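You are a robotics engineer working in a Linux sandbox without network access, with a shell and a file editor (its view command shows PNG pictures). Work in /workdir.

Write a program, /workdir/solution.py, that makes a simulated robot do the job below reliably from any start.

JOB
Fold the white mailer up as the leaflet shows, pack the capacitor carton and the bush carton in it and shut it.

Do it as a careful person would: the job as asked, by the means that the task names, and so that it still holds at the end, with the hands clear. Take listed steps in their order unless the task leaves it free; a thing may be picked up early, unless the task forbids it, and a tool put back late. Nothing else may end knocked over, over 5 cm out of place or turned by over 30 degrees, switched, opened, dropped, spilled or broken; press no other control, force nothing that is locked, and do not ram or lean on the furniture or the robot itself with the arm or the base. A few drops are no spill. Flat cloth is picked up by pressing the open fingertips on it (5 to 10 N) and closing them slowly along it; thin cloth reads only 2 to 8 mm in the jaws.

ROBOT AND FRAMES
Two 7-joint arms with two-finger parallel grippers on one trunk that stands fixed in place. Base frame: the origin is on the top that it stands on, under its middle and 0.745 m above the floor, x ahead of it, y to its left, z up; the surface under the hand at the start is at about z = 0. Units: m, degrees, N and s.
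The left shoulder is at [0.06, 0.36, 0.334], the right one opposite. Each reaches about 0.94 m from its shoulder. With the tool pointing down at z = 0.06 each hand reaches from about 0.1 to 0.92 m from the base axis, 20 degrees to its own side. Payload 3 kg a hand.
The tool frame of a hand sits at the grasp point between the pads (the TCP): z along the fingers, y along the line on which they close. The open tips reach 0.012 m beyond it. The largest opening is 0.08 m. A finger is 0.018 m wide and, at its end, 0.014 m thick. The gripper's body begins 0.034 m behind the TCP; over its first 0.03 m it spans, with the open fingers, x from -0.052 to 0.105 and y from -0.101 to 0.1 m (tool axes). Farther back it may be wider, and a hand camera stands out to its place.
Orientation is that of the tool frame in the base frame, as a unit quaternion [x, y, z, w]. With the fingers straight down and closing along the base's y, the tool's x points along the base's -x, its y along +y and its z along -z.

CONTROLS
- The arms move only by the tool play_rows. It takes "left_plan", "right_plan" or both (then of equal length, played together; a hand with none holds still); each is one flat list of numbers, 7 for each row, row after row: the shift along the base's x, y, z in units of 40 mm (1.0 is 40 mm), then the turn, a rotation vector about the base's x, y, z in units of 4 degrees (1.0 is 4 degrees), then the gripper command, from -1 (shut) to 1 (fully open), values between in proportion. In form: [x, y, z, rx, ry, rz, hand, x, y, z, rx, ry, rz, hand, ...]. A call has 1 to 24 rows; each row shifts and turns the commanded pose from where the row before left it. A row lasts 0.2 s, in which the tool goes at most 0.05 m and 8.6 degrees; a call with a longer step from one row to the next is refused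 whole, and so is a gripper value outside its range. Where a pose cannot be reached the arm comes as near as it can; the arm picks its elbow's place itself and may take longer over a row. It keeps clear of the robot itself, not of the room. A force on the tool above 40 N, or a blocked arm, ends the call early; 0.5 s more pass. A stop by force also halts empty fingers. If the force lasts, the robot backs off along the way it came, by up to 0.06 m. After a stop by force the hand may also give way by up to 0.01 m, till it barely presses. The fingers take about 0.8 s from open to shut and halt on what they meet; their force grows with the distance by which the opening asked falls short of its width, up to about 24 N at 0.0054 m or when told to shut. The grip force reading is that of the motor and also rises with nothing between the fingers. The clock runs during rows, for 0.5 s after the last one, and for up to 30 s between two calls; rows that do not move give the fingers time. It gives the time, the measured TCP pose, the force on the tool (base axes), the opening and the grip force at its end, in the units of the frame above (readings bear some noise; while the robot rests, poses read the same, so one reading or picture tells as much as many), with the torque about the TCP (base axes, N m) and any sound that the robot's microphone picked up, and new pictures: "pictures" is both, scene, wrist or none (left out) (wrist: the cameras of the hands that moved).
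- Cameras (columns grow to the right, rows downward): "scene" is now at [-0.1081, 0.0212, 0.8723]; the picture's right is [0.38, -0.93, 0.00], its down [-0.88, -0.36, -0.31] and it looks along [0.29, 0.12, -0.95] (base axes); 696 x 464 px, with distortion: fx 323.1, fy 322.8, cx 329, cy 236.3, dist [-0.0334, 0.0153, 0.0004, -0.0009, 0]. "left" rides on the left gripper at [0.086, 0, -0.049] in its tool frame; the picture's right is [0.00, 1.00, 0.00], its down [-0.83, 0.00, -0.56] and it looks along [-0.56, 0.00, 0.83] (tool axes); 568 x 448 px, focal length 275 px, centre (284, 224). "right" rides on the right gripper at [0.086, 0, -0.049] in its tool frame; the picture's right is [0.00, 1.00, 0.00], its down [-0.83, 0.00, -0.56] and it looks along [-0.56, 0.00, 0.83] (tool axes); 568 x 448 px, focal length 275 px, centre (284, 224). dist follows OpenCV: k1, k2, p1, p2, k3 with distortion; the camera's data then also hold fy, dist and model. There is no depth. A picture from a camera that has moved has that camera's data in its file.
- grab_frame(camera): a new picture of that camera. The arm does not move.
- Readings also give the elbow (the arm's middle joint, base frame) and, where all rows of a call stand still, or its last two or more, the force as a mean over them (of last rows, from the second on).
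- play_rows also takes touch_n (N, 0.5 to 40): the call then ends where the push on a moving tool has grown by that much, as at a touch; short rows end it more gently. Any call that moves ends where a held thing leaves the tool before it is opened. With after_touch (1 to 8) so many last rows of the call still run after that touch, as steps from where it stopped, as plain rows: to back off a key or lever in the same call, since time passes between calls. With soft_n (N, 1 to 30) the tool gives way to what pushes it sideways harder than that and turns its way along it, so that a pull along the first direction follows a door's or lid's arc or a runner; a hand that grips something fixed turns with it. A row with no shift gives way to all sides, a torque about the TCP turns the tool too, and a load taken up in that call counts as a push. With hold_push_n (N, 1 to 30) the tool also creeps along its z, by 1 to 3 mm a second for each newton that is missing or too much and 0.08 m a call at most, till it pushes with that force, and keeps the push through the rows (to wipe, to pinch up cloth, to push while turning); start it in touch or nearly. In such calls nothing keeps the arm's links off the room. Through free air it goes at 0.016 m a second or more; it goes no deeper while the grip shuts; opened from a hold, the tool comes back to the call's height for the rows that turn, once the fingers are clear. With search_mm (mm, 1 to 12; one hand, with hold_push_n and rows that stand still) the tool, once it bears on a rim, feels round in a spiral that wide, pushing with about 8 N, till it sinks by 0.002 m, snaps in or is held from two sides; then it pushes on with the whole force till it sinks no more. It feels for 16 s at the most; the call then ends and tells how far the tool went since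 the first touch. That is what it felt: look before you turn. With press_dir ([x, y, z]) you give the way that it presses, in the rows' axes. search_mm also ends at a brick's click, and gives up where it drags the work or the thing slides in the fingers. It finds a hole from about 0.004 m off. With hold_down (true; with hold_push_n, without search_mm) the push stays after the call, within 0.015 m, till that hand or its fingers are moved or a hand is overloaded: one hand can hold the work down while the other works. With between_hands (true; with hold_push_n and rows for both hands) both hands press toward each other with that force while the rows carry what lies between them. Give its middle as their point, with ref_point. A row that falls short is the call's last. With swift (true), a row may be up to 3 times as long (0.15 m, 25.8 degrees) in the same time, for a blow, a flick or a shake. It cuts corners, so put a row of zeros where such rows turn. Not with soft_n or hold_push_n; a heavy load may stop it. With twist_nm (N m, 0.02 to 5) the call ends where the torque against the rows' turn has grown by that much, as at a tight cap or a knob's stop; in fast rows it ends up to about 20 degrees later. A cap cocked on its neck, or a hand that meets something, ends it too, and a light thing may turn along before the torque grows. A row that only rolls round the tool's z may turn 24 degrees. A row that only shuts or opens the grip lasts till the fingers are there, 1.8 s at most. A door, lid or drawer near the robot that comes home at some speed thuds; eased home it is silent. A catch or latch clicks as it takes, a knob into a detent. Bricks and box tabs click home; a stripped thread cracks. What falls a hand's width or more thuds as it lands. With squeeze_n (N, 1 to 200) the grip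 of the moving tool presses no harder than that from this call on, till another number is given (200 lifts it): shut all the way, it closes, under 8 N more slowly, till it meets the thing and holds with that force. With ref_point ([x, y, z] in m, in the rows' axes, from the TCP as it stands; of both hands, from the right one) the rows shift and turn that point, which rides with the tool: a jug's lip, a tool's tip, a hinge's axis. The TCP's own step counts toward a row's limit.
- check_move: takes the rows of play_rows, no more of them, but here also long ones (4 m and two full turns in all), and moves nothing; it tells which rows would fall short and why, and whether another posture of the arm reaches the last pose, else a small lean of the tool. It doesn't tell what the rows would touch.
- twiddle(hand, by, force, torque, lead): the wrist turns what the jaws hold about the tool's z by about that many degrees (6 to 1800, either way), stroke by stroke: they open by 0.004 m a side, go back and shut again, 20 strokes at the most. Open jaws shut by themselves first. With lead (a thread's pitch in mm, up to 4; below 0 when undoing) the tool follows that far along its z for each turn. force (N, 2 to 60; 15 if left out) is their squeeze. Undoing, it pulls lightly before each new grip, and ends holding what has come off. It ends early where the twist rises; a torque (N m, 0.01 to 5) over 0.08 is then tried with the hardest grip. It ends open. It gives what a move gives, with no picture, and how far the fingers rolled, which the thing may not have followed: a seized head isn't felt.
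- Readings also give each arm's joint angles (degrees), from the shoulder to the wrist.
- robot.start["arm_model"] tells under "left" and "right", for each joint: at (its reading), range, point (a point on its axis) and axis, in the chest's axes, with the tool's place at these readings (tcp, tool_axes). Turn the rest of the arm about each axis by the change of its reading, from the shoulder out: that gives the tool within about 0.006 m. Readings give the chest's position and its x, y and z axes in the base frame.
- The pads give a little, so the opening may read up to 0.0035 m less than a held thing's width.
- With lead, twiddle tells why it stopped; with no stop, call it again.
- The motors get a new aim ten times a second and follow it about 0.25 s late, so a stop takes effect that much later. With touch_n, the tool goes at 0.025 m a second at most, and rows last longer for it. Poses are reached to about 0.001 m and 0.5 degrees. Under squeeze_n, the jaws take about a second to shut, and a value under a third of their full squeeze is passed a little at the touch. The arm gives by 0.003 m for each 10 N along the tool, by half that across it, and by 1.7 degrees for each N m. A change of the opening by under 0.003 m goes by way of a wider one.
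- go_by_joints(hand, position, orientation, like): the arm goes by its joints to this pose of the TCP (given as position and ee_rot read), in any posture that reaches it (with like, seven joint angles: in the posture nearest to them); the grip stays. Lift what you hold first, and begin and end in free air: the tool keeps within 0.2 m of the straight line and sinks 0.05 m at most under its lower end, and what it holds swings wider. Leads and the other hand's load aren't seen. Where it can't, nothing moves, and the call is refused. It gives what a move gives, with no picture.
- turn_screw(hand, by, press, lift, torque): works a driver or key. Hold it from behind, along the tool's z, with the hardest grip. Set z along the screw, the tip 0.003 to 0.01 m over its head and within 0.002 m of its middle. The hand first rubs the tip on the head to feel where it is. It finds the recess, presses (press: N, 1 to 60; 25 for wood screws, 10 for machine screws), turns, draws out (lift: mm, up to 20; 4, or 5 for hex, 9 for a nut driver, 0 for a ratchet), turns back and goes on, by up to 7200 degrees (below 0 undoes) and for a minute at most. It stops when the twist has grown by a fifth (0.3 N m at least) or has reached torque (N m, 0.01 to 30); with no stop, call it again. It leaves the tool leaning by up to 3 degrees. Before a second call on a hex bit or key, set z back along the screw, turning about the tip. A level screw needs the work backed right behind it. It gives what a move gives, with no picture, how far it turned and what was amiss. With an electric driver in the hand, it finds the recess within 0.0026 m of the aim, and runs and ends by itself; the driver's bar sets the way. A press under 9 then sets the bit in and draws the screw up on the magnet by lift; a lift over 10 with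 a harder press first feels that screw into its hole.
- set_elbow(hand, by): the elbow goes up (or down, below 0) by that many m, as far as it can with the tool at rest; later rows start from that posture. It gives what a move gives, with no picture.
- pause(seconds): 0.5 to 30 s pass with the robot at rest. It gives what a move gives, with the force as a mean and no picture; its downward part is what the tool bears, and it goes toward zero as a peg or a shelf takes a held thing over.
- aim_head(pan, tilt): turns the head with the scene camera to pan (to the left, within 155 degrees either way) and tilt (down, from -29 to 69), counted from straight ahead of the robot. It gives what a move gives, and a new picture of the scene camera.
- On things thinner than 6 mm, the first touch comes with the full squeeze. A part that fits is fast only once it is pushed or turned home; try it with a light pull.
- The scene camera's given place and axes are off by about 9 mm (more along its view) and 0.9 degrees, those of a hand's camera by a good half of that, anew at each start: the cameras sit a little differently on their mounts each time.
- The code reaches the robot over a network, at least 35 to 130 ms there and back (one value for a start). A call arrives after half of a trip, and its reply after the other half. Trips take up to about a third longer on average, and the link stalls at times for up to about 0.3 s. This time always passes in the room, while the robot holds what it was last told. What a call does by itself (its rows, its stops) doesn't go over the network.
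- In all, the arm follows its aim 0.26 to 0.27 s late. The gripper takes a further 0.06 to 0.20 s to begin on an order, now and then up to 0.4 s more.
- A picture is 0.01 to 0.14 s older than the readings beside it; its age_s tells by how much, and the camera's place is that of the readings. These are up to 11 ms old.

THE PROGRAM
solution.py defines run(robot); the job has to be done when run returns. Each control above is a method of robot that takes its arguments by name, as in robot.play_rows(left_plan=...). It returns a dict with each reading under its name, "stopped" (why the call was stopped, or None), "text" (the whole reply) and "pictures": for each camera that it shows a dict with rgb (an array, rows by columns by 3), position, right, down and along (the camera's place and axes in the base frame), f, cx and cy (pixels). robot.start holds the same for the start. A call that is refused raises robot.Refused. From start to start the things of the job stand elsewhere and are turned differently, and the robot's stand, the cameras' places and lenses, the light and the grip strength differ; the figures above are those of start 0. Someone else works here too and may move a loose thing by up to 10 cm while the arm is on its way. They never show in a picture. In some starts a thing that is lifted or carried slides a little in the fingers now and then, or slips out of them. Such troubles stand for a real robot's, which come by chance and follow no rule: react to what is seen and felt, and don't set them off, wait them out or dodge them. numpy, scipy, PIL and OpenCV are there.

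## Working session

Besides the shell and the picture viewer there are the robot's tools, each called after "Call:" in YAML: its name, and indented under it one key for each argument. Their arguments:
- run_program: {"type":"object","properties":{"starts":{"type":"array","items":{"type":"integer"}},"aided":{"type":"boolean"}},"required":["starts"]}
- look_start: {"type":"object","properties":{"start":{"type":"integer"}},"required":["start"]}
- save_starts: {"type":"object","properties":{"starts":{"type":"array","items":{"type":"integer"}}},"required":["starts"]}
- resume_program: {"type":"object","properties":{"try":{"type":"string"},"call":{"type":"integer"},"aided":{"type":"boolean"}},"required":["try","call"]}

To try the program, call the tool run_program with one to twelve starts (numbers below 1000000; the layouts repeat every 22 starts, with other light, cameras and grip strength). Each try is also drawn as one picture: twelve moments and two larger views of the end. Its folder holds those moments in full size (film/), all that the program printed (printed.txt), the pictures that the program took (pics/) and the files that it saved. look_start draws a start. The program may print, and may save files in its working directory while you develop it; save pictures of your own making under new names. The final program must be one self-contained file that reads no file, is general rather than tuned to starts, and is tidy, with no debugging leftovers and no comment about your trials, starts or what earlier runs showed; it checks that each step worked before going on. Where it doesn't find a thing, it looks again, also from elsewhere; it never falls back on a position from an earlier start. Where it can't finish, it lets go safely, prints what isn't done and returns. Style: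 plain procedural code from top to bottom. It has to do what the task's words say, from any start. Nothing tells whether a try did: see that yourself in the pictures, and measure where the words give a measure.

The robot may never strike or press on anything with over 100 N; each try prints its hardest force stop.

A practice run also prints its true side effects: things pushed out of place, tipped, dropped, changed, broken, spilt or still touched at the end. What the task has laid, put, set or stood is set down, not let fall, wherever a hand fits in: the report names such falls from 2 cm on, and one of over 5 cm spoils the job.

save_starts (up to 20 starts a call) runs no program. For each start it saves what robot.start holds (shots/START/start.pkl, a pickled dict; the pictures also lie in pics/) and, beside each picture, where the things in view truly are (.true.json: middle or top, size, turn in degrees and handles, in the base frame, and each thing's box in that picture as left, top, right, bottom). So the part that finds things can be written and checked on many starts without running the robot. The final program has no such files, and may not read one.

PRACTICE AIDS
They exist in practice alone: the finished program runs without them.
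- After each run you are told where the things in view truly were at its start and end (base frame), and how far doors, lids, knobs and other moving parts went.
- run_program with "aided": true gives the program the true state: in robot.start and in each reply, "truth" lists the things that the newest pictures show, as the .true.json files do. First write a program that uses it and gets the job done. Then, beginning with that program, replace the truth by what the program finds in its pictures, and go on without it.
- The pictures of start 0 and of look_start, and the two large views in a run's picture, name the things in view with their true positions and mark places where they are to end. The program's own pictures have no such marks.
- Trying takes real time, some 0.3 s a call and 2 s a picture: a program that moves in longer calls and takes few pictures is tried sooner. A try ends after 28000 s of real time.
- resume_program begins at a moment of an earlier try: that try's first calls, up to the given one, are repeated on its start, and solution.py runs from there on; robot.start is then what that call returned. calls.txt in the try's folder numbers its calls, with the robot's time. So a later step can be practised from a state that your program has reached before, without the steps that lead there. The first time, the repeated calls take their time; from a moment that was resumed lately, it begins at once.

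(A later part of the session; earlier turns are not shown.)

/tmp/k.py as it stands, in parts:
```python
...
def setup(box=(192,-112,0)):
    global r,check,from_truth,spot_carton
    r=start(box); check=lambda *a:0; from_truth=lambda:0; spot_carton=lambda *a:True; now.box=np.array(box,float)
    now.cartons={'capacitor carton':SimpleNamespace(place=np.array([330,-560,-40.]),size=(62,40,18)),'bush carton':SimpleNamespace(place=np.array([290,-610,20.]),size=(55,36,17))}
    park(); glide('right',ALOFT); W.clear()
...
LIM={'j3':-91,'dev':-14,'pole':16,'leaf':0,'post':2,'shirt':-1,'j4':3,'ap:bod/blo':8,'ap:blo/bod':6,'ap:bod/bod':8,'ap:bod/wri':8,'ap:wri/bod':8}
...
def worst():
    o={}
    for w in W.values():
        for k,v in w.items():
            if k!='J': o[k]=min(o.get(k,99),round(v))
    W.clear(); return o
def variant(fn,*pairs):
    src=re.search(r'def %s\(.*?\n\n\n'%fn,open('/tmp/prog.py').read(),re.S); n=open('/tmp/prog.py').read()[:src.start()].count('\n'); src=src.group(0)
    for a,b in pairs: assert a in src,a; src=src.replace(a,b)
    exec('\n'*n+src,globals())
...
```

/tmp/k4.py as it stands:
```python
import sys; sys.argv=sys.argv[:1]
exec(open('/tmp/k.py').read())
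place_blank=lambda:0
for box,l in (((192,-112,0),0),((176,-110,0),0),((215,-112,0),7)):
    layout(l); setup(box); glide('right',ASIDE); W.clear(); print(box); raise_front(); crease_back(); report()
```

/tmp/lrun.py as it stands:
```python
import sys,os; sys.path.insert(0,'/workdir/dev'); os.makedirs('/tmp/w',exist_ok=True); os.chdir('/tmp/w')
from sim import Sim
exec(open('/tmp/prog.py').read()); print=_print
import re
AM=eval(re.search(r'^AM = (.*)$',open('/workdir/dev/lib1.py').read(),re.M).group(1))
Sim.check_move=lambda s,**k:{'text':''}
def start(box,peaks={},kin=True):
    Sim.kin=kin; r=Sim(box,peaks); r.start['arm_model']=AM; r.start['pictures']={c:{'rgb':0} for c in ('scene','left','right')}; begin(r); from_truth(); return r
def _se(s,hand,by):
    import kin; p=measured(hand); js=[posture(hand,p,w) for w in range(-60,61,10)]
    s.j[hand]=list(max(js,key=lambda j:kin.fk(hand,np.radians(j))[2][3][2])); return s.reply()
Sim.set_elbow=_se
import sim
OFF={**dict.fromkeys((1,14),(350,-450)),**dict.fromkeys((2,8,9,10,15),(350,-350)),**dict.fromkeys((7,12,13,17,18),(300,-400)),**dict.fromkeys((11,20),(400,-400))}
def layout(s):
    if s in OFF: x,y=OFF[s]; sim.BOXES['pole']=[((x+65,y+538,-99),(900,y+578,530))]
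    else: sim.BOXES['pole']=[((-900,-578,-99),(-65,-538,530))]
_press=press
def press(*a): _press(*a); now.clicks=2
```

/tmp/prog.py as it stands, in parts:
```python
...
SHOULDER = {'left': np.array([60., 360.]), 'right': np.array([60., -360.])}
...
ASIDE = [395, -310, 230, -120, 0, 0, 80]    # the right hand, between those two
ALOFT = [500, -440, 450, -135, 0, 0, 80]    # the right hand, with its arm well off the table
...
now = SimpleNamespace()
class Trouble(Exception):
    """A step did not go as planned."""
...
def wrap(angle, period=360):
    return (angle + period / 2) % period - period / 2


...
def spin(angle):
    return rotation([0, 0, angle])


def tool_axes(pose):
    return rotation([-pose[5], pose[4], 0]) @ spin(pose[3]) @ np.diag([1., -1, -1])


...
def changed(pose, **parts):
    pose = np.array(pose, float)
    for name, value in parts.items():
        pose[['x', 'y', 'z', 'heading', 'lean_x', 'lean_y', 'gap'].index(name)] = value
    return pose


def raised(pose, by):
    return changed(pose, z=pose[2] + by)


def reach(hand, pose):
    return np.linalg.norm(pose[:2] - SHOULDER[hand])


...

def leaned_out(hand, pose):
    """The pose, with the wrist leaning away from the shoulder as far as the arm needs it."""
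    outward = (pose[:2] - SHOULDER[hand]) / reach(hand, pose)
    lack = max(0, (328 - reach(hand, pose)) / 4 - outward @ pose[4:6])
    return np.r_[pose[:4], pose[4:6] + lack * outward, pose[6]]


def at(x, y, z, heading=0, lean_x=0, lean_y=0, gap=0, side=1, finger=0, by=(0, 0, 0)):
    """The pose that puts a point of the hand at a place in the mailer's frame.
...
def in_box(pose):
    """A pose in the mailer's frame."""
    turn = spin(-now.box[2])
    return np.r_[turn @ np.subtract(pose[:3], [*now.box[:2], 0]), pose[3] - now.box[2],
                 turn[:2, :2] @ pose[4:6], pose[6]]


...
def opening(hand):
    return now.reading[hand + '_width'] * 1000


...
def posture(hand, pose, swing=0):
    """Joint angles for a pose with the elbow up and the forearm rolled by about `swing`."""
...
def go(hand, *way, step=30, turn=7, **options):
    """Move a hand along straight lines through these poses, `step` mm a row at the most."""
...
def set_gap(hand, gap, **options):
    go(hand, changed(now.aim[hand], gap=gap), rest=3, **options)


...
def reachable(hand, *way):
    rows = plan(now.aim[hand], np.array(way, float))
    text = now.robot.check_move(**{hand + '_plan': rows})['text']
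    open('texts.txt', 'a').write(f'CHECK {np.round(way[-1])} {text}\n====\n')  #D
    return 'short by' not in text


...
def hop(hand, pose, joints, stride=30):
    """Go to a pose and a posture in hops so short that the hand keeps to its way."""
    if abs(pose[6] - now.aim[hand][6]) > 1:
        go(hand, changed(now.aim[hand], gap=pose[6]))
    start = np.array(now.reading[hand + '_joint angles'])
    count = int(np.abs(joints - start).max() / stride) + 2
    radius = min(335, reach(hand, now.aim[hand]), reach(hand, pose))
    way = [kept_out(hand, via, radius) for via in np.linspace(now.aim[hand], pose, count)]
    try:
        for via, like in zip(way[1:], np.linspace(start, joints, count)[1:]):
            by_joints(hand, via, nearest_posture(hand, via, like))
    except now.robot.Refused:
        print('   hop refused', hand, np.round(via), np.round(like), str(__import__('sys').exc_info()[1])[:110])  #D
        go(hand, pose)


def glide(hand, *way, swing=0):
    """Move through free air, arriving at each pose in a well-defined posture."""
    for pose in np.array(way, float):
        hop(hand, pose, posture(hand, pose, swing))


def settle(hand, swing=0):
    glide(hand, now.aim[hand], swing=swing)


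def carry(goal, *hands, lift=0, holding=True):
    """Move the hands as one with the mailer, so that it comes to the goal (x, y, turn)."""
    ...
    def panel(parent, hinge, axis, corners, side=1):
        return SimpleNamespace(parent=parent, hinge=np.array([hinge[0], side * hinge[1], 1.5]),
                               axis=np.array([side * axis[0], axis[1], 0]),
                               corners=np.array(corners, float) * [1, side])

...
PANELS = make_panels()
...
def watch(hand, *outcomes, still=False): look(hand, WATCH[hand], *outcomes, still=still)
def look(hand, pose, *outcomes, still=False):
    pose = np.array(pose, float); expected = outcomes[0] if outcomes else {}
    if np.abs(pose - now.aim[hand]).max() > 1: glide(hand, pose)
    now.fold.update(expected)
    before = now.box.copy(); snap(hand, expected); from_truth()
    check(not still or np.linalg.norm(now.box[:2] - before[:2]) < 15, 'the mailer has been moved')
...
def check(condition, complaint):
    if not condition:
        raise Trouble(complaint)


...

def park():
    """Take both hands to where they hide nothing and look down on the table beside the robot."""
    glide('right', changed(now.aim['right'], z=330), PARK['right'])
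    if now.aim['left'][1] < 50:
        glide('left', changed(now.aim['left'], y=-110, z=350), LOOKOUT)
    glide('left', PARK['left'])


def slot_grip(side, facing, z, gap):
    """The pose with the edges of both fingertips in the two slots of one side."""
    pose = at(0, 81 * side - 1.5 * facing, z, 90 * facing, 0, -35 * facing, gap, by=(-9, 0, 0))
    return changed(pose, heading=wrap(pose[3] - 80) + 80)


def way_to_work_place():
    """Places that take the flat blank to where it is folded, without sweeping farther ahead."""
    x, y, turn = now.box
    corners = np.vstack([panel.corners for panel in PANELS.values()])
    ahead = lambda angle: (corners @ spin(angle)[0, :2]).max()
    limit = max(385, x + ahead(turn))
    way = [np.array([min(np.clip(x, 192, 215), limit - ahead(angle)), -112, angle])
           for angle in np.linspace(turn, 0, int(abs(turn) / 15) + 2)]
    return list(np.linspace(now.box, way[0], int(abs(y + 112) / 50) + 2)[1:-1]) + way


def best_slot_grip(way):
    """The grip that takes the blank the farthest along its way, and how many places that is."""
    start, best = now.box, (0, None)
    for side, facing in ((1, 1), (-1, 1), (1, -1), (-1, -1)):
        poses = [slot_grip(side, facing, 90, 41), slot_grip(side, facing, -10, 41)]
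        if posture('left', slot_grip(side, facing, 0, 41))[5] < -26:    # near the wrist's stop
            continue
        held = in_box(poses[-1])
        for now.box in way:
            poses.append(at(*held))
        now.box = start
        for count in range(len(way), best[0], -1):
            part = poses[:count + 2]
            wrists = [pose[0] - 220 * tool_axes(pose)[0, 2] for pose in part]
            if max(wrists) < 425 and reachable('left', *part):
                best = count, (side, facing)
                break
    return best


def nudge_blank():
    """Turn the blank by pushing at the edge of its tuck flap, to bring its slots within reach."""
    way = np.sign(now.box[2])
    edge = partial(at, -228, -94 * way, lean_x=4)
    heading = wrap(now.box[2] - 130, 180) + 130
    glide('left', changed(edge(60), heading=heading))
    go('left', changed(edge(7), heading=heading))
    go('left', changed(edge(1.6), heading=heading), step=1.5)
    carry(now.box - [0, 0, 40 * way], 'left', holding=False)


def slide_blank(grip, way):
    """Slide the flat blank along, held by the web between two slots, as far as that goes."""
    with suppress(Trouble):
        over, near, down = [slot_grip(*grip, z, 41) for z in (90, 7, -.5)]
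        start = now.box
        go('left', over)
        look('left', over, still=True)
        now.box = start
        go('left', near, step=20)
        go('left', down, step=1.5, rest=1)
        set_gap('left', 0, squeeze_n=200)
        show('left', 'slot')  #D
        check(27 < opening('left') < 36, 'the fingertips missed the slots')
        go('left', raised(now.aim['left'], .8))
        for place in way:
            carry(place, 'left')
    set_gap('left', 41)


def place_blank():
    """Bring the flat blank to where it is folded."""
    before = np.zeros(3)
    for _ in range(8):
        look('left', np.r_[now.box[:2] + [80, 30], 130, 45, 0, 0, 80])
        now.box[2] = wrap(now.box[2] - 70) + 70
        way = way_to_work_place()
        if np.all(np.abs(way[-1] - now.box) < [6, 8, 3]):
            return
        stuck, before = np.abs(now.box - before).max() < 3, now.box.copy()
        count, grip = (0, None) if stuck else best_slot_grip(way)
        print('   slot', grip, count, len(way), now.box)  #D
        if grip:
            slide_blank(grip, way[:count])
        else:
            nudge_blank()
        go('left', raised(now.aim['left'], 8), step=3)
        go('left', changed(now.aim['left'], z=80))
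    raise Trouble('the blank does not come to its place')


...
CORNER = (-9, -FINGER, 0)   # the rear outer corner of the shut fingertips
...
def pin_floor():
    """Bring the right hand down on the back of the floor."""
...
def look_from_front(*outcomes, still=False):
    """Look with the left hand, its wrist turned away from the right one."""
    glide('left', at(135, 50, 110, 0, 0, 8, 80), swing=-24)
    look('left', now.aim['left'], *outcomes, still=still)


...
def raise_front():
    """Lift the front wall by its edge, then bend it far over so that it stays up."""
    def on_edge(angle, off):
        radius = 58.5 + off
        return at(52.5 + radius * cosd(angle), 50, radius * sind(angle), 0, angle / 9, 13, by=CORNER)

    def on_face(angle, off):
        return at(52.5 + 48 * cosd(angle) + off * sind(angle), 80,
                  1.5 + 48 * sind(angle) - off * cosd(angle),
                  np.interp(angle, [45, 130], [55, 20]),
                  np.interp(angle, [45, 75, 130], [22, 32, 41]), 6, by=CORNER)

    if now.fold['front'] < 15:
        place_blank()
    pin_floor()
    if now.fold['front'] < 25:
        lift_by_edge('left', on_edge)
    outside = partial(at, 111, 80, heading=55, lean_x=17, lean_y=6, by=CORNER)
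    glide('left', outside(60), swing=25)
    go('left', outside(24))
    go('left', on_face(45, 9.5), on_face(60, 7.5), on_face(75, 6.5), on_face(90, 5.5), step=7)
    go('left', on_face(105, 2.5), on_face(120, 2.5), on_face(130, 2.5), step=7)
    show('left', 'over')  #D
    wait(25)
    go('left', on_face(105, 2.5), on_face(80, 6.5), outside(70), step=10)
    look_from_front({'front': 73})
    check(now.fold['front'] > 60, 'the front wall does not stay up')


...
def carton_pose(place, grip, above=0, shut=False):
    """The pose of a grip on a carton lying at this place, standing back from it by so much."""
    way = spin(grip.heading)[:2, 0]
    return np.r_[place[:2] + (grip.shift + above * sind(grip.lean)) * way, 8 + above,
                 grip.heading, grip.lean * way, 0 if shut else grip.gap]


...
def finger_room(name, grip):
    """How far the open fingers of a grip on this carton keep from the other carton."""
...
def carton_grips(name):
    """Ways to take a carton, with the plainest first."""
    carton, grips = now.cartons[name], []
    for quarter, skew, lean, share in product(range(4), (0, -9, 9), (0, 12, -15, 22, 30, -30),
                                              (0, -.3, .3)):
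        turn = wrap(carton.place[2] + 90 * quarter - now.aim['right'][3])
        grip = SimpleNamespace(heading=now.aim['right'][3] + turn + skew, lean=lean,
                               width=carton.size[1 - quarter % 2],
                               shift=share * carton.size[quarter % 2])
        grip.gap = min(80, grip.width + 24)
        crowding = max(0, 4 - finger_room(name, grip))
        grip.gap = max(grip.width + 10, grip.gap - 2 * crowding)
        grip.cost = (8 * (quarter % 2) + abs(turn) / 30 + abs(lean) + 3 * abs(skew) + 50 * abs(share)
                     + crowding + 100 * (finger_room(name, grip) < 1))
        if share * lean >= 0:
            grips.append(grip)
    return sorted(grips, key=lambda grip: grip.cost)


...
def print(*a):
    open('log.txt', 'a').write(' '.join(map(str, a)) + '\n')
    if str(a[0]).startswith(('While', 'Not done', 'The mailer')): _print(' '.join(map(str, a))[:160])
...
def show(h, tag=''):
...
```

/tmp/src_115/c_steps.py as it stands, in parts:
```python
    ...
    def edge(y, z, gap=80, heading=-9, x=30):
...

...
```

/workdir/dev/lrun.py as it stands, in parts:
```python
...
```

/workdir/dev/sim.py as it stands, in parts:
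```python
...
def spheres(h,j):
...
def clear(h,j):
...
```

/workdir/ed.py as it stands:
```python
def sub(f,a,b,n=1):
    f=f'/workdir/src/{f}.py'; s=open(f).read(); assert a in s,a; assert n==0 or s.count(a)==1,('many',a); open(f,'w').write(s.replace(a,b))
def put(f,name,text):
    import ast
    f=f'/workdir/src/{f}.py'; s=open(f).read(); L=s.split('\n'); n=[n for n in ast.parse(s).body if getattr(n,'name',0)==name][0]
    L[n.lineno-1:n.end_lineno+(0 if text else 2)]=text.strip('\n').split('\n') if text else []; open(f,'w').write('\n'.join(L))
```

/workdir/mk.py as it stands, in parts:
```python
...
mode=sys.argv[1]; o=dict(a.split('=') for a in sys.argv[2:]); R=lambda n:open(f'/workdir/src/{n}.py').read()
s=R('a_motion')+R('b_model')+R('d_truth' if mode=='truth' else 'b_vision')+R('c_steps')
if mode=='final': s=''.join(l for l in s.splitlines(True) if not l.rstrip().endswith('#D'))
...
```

```bash
cd /workdir && cp -r src /tmp/src_128 && cat > /tmp/p.py <<'E'
from ed import *
put('a_motion','leaned_out','''
def lean_lacking(hand, pose):
    """How much farther the wrist has to lean away from the shoulder for the arm to reach."""
    outward = (pose[:2] - SHOULDER[hand]) / reach(hand, pose)
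    return outward * max(0, (328 - reach(hand, pose)) / 4 - outward @ pose[4:6])


def leaned_out(hand, pose):
    return np.r_[pose[:4], pose[4:6] + lean_lacking(hand, pose), pose[6]]
''')
sub('a_motion','''[:110])  #D
        go(hand, pose)
''','''[:110])  #D
        if not reachable(hand, pose):
            raise Trouble(f'the {hand} hand finds no way')
        go(hand, pose)
        if not in_place:
            hop(hand, pose, joints)
''')
sub('a_motion','''    radius = min(335,''','''    in_place = np.allclose(pose, now.aim[hand], atol=2)
    radius = min(335,''')
sub('c_steps','''+ crowding + 100 * (finger_room(name, grip) < 1))''','''+ crowding + 100 * (finger_room(name, grip) < 1) + 10 * max(0, cramped - 7))''')
sub('c_steps','''        grip.cost = (8''','''        cramped = np.linalg.norm(lean_lacking('right', carton_pose(carton.place, grip)))
        grip.cost = (8''')
put('c_steps','slot_grip','''
def slot_grip(lean, side, facing, z, aside=0):
    """The pose with the edges of both fingertips in the two slots of one side."""
    pose = at(0, 81 * side + .4 + aside, z, 90 * facing, 0, -lean * facing, 41, by=(-9, 0, 0))
    return changed(pose, heading=wrap(pose[3] - 115) + 115)
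''')
put('c_steps','way_to_work_place','''
def way_to_work_place():
    """Places that take the flat blank to where it is folded, without sweeping farther ahead."""
    def ahead(angle):
        return max((panel.corners @ spin(angle)[0, :2]).max() for panel in PANELS.values())

    x, y, turn = now.box
    limit = max(385, x + ahead(turn))
    way = [np.array([min(np.clip(x, 192, 212), limit - ahead(angle)), WORK_PLACE[1], angle])
           for angle in np.linspace(turn, 0, int(abs(turn) / 15) + 2)]
    across = np.linspace(now.box, way[0], int(abs(y - WORK_PLACE[1]) / 50) + 2)
    return [*across[1:-1], *way, WORK_PLACE]
''')
sub('c_steps','''def park():''','''WORK_PLACE = np.array([185., -112, 0])


def park():''')
put('c_steps','best_slot_grip','''
def best_slot_grip(way):
    """The grip that takes the blank the farthest along its way, and how many places that is."""
    start, best = now.box, (0, None)
    for lean, facing, side in product((35, 27), (1, -1), (1, -1)):
        grip = partial(slot_grip, lean, side, facing)
        if best[0] >= len(way) - 1 or posture('left', grip(0))[5] < -26:    # the wrist's stop
            continue
        poses = [grip(70), grip(-6)]
        held = in_box(poses[-1])
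        for now.box in way:
            poses.append(at(*held))
        now.box = start
        for count in range(len(way), best[0], -1):
            part = poses[:count + 2]
            wrists = [pose[0] - 220 * tool_axes(pose)[0, 2] for pose in part]
            if max(wrists) < 425 and reachable('left', *part):
                best = count, grip
                break
    return best
''')
sub('c_steps','''    glide('left', changed(edge(60), heading=heading))
''','''    check(now.box[1] > -170 and reachable('left', changed(edge(0), heading=heading)),
          'the blank is out of reach')
    glide('left', changed(edge(60), heading=heading))
''')
put('c_steps','slide_blank','''
def slide_blank(grip, way):
    """Slide the flat blank along, held by the web between two slots, as far as that goes."""
    with suppress(Trouble):
        start = now.box
        go('left', grip(70))
        look('left', grip(70), still=True)
        now.box = start     # the view from straight above was the more exact one
        for aside in (0, 1.5, -1.5, 3, -3):
            go('left', grip(7, aside), step=20)
            go('left', grip(-.5, aside), step=1.5, rest=1)
            set_gap('left', 0, squeeze_n=200)
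            show('left', 'slot')  #D
            if 27 < opening('left') < 36:
                go('left', raised(now.aim['left'], .8))
                for place in way:
                    carry(place, 'left')
                break
            go('left', raised(now.aim['left'], 7), step=3)
            set_gap('left', 41)
    set_gap('left', 41)
''')
sub('c_steps',"if np.all(np.abs(way[-1] - now.box) < [6, 8, 3]):","if np.all(np.abs(WORK_PLACE - now.box) < [33 if before.any() else 6, 8, 3]):")
sub('c_steps',"print('   slot', grip,","print('   slot', grip and grip.args,")
sub('c_steps','''    if now.fold['front'] < 15:
        place_blank()
''','''    if now.retrying:
        glide('right', ASIDE, ALOFT)
        watch('left', {'front': 0}, {'front': 30})
    if now.fold['front'] < 15:
        place_blank()
''')
sub('c_steps','''heading=55, lean_x=17, lean_y=6, by=CORNER)
    glide('left', outside(60), swing=25)
''','''heading=49, lean_x=13, lean_y=7, by=CORNER)
    go('left', outside(60))
    settle('left', 25)
''')
E
PYTHONPATH=. python3 /tmp/p.py && ./mk.py truth out=/tmp/prog.py && sed -i 's/for box,l in .*:/for box,l in (((185,-112,0),1),((212,-112,0),7)):/' /tmp/k4.py && python3 /tmp/k4.py | cut -c1-190
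```

```text
(185, -112, 0)
   pin_floor 202 press_down(at(-38, 22, 0, -180, 4, gap | Rpost=-1 [54, -47, 0, 158, 0, 69]
   lift_by_edge 215 go(hand, raised(on_edge(0, 4), 70), ra | Rpost=-1 Lleaf=-14 [38, 31, 16, 140, -19, 0]
   lift_by_edge 216 go(hand, raised(on_edge(0, 4), .2), st | Lleaf=-17 Rpost=-1 [39, 32, 15, 140, -19, -1]
   lift_by_edge 217 go(hand, raised(on_edge(0, -6), .2), s | Lleaf=-16 Rpost=-1 [41, 31, 14, 141, -18, -2]
   lift_by_edge 219 go(hand, *[raised(on_edge(angle, -6),  | Lleaf=-7 Rpost=-1 [19, 26, 38, 145, -12, 8]
   raise_front 247 go('left', outside(24)) | gap:bul/wri=4 Rpost=-1 Lleaf=-7 [49, 24, 7, 138, 33, 22]
   raise_front 248 go('left', on_face(45, 9.5), on_face(6 | gap:bul/wri=10 Lleaf=-6 Rpost=-1 [41, 25, 13, 134, 37, 45]
   raise_front 249 go('left', on_face(105, 2.5), on_face( | Rpost=-1 Ltable=8 [38, 28, 17, 134, 40, 48]
   raise_front 251 wait(25) | Ltable=8 Rpost=-1 [38, 28, 17, 134, 40, 48]
   raise_front 252 go('left', on_face(105, 2.5), on_face( | Ltable=14 Rpost=-1 [49, 17, 6, 140, 29, 28]
   crease_back 266 press_down(at(-66, 20, 0, -180, 4, gap | Rpost=0 [23, 14, 33, 143, -8, 19]
   crease_back 270 go('left', on_wall(0, 102), step=1.2,  | Rpost=0 gap:blo/blo=14 [49, 28, 11, 144, -27, 3]
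   crease_back 272 go('left', *[on_wall(angle, np.interp( | gap:blo/blo=12 Rpost=0 [2, 29, 57, 143, -1, 28]
   crease_back 280 go('right', at(30, 0, 5.5, -180, gap=8 | Rpost=1 [58, -24, 0, 158, 0, 46]
   crease_back 284 settle('right', -60) | Rj4=1 [29, 15, -17, 168, -62, -5]
(212, -112, 0)
   look_from_front 209 glide('left', at(135, 50, 110, 0, 0, 8 | Lleaf=-23 [24, 15, 30, 140, -7, 20]
   lift_by_edge 215 go(hand, raised(on_edge(0, 4), 70), ra | Lleaf=-37 gap:bul/wri=13 Lpole=15 [35, 32, 17, 138, -15, 2]
   lift_by_edge 216 go(hand, raised(on_edge(0, 4), .2), st | Lpole=13 Lleaf=-40 [36, 33, 16, 138, -15, 1]
   lift_by_edge 217 go(hand, raised(on_edge(0, -6), .2), s | Lpole=14 Lleaf=-39 [37, 32, 16, 139, -15, 0]
   lift_by_edge 219 go(hand, *[raised(on_edge(angle, -6),  | Lleaf=-30 gap:bul/wri=7 Lpole=15 [18, 27, 37, 142, -8, 10]
   lift_by_edge 221 go(hand, on_edge(70, 15), step=5) | gap:bul/wri=8 [14, 24, 41, 142, -6, 14]
   raise_front 245 go('left', outside(60)) | Lleaf=-23 Lpole=6 [20, 23, 30, 138, 7, 25]
   raise_front 246 settle('left', 25) | Lpole=14 Lleaf=-14 [49, 20, 3, 137, 29, 29]
   raise_front 247 go('left', outside(24)) | gap:bul/wri=3 Lleaf=-30 [48, 26, 5, 135, 31, 25]
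   raise_front 248 go('left', on_face(45, 9.5), on_face(6 | gap:bul/wri=10 Lleaf=-30 [41, 26, 11, 131, 35, 48]
   raise_front 249 go('left', on_face(105, 2.5), on_face( | Lleaf=-15 Ltable=8 [38, 29, 15, 131, 38, 50]
   raise_front 251 wait(25) | Lleaf=-7 Ltable=8 [38, 29, 15, 131, 38, 50]
   raise_front 252 go('left', on_face(105, 2.5), on_face( | Lleaf=-15 Ltable=14 [48, 19, 4, 137, 28, 30]
   crease_back 268 go('left', on_wall(0, 138, 30), on_wal | Lleaf=-12 [40, 30, 14, 139, -22, 7]
   crease_back 269 go('left', on_wall(0, 110), step=4) | Lleaf=-9 [45, 29, 12, 141, -22, 5]
   crease_back 270 go('left', on_wall(0, 102), step=1.2,  | gap:blo/blo=14 [46, 29, 11, 142, -22, 4]
   crease_back 272 go('left', *[on_wall(angle, np.interp( | gap:blo/blo=12 gap:bul/wri=9 Lpole=13 [4, 28, 53, 140, 3, 30]
   crease_back 275 go('left', on_wall(35, 106), on_wall(2 | gap:bul/wri=10 [29, 25, 28, 142, -15, 13]
   crease_back 284 settle('right', -60) | Rj4=2 [29, 15, -17, 168, -62, -5]
```

```bash
cd /workdir && cat > /tmp/k5.py <<'E'
import sys; sys.argv=sys.argv[:1]
exec(open('/tmp/k.py').read())
place_blank=lambda:0
LIM.update({'pole':40,'leaf':30,'ap:bul/wri':40})
_l=lift_by_edge
def lift_by_edge(*a): _l(*a); W.clear()
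for h,lx,ly,sw,g in ((55,17,6,25,1),(49,13,11,25,0),(49,13,11,25,1),(52,14,10,25,1),(52,14,10,30,1),(50,14,12,25,1),(55,13,10,30,1),(50,15,13,20,1)):
  o=[]
  for box,l in (((185,-112,0),1),((212,-112,0),7)):
    variant('raise_front',('heading=49, lean_x=13, lean_y=7',f'heading={h}, lean_x={lx}, lean_y={ly}'),("settle('left', 25)",f"settle('left', {sw})"),("go('left', outside(60))",f"glide('left', outside(60),swing={sw})" if g else "go('left', outside(60))"),("look_from_front({'front': 73})","return"))
    layout(l); setup(box); glide('right',ASIDE); W.clear(); raise_front(); w=worst(); o.append([w.get(k) for k in ('gap:bul/wri','Lleaf','Lpole')])
  print(h,lx,ly,sw,g,o)
setup((185,-112,0)); glide('right',ASIDE); pin_floor(); X=sim.spheres('right',r.j['right']); d=np.linalg.norm(X[:,:3]-np.clip(X[:,:3],(-22,-22,0),(22,22,900)),axis=1)-X[:,3]; print(d.argmin(),X[d.argmin()],r.j['right'])
E
python3 /tmp/k5.py | cut -c1-190; grep -h "press r" runs/128_start{22,25}/log.txt | head -3
```

```text
55 17 6 25 1 [[12, -16, 34], [8, -39, 22]]
49 13 11 25 0 [[10, -9, 35], [10, -32, 3]]
49 13 11 25 1 [[10, -9, 35], [8, -32, 20]]
52 14 10 25 1 [[12, -8, 36], [8, -31, 20]]
52 14 10 30 1 [[11, -8, 36], [8, -31, 26]]
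50 14 12 25 1 [[12, -10, 30], [9, -33, 19]]
55 13 10 30 1 [[9, -10, 32], [7, -33, 25]]
50 15 13 20 1 [[14, -12, 24], [10, -35, 13]]
23 [ 46.  -67.1 221.4  52. ] [ 53.8  20.6  26.2 166.7  47.6  -6.8  31.1]
  press r -38,23,3 F -4,-4,30 w79  @191,-114,0 t0 J 55,17,22,169,36,-5,41 
  press r -39,22,3 F -7,-4,27 w80  @194,-113,0 t0 J 55,17,22,169,35,-5,41 
  press r -66,20,3 F -4,-4,27 w80 F=75 @194,-112,0 t0 J 56,18,26,170,37,-7,44 
```

```bash
cd /workdir && cat > /tmp/p.py <<'E'
from ed import *
sub('c_steps','''heading=49, lean_x=13, lean_y=7, by=CORNER)
    go('left', outside(60))
    settle('left', 25)
''','''heading=52, lean_x=13, lean_y=10, by=CORNER)
    glide('left', outside(60), swing=25)
''')
E
PYTHONPATH=. python3 /tmp/p.py && ./mk.py debug limit=4 stop=7 && python3 -m pyflakes solution.py 2>&1 | head; python3 -c "import solution"
```

```text
python3.13: No module named pyflakes
```

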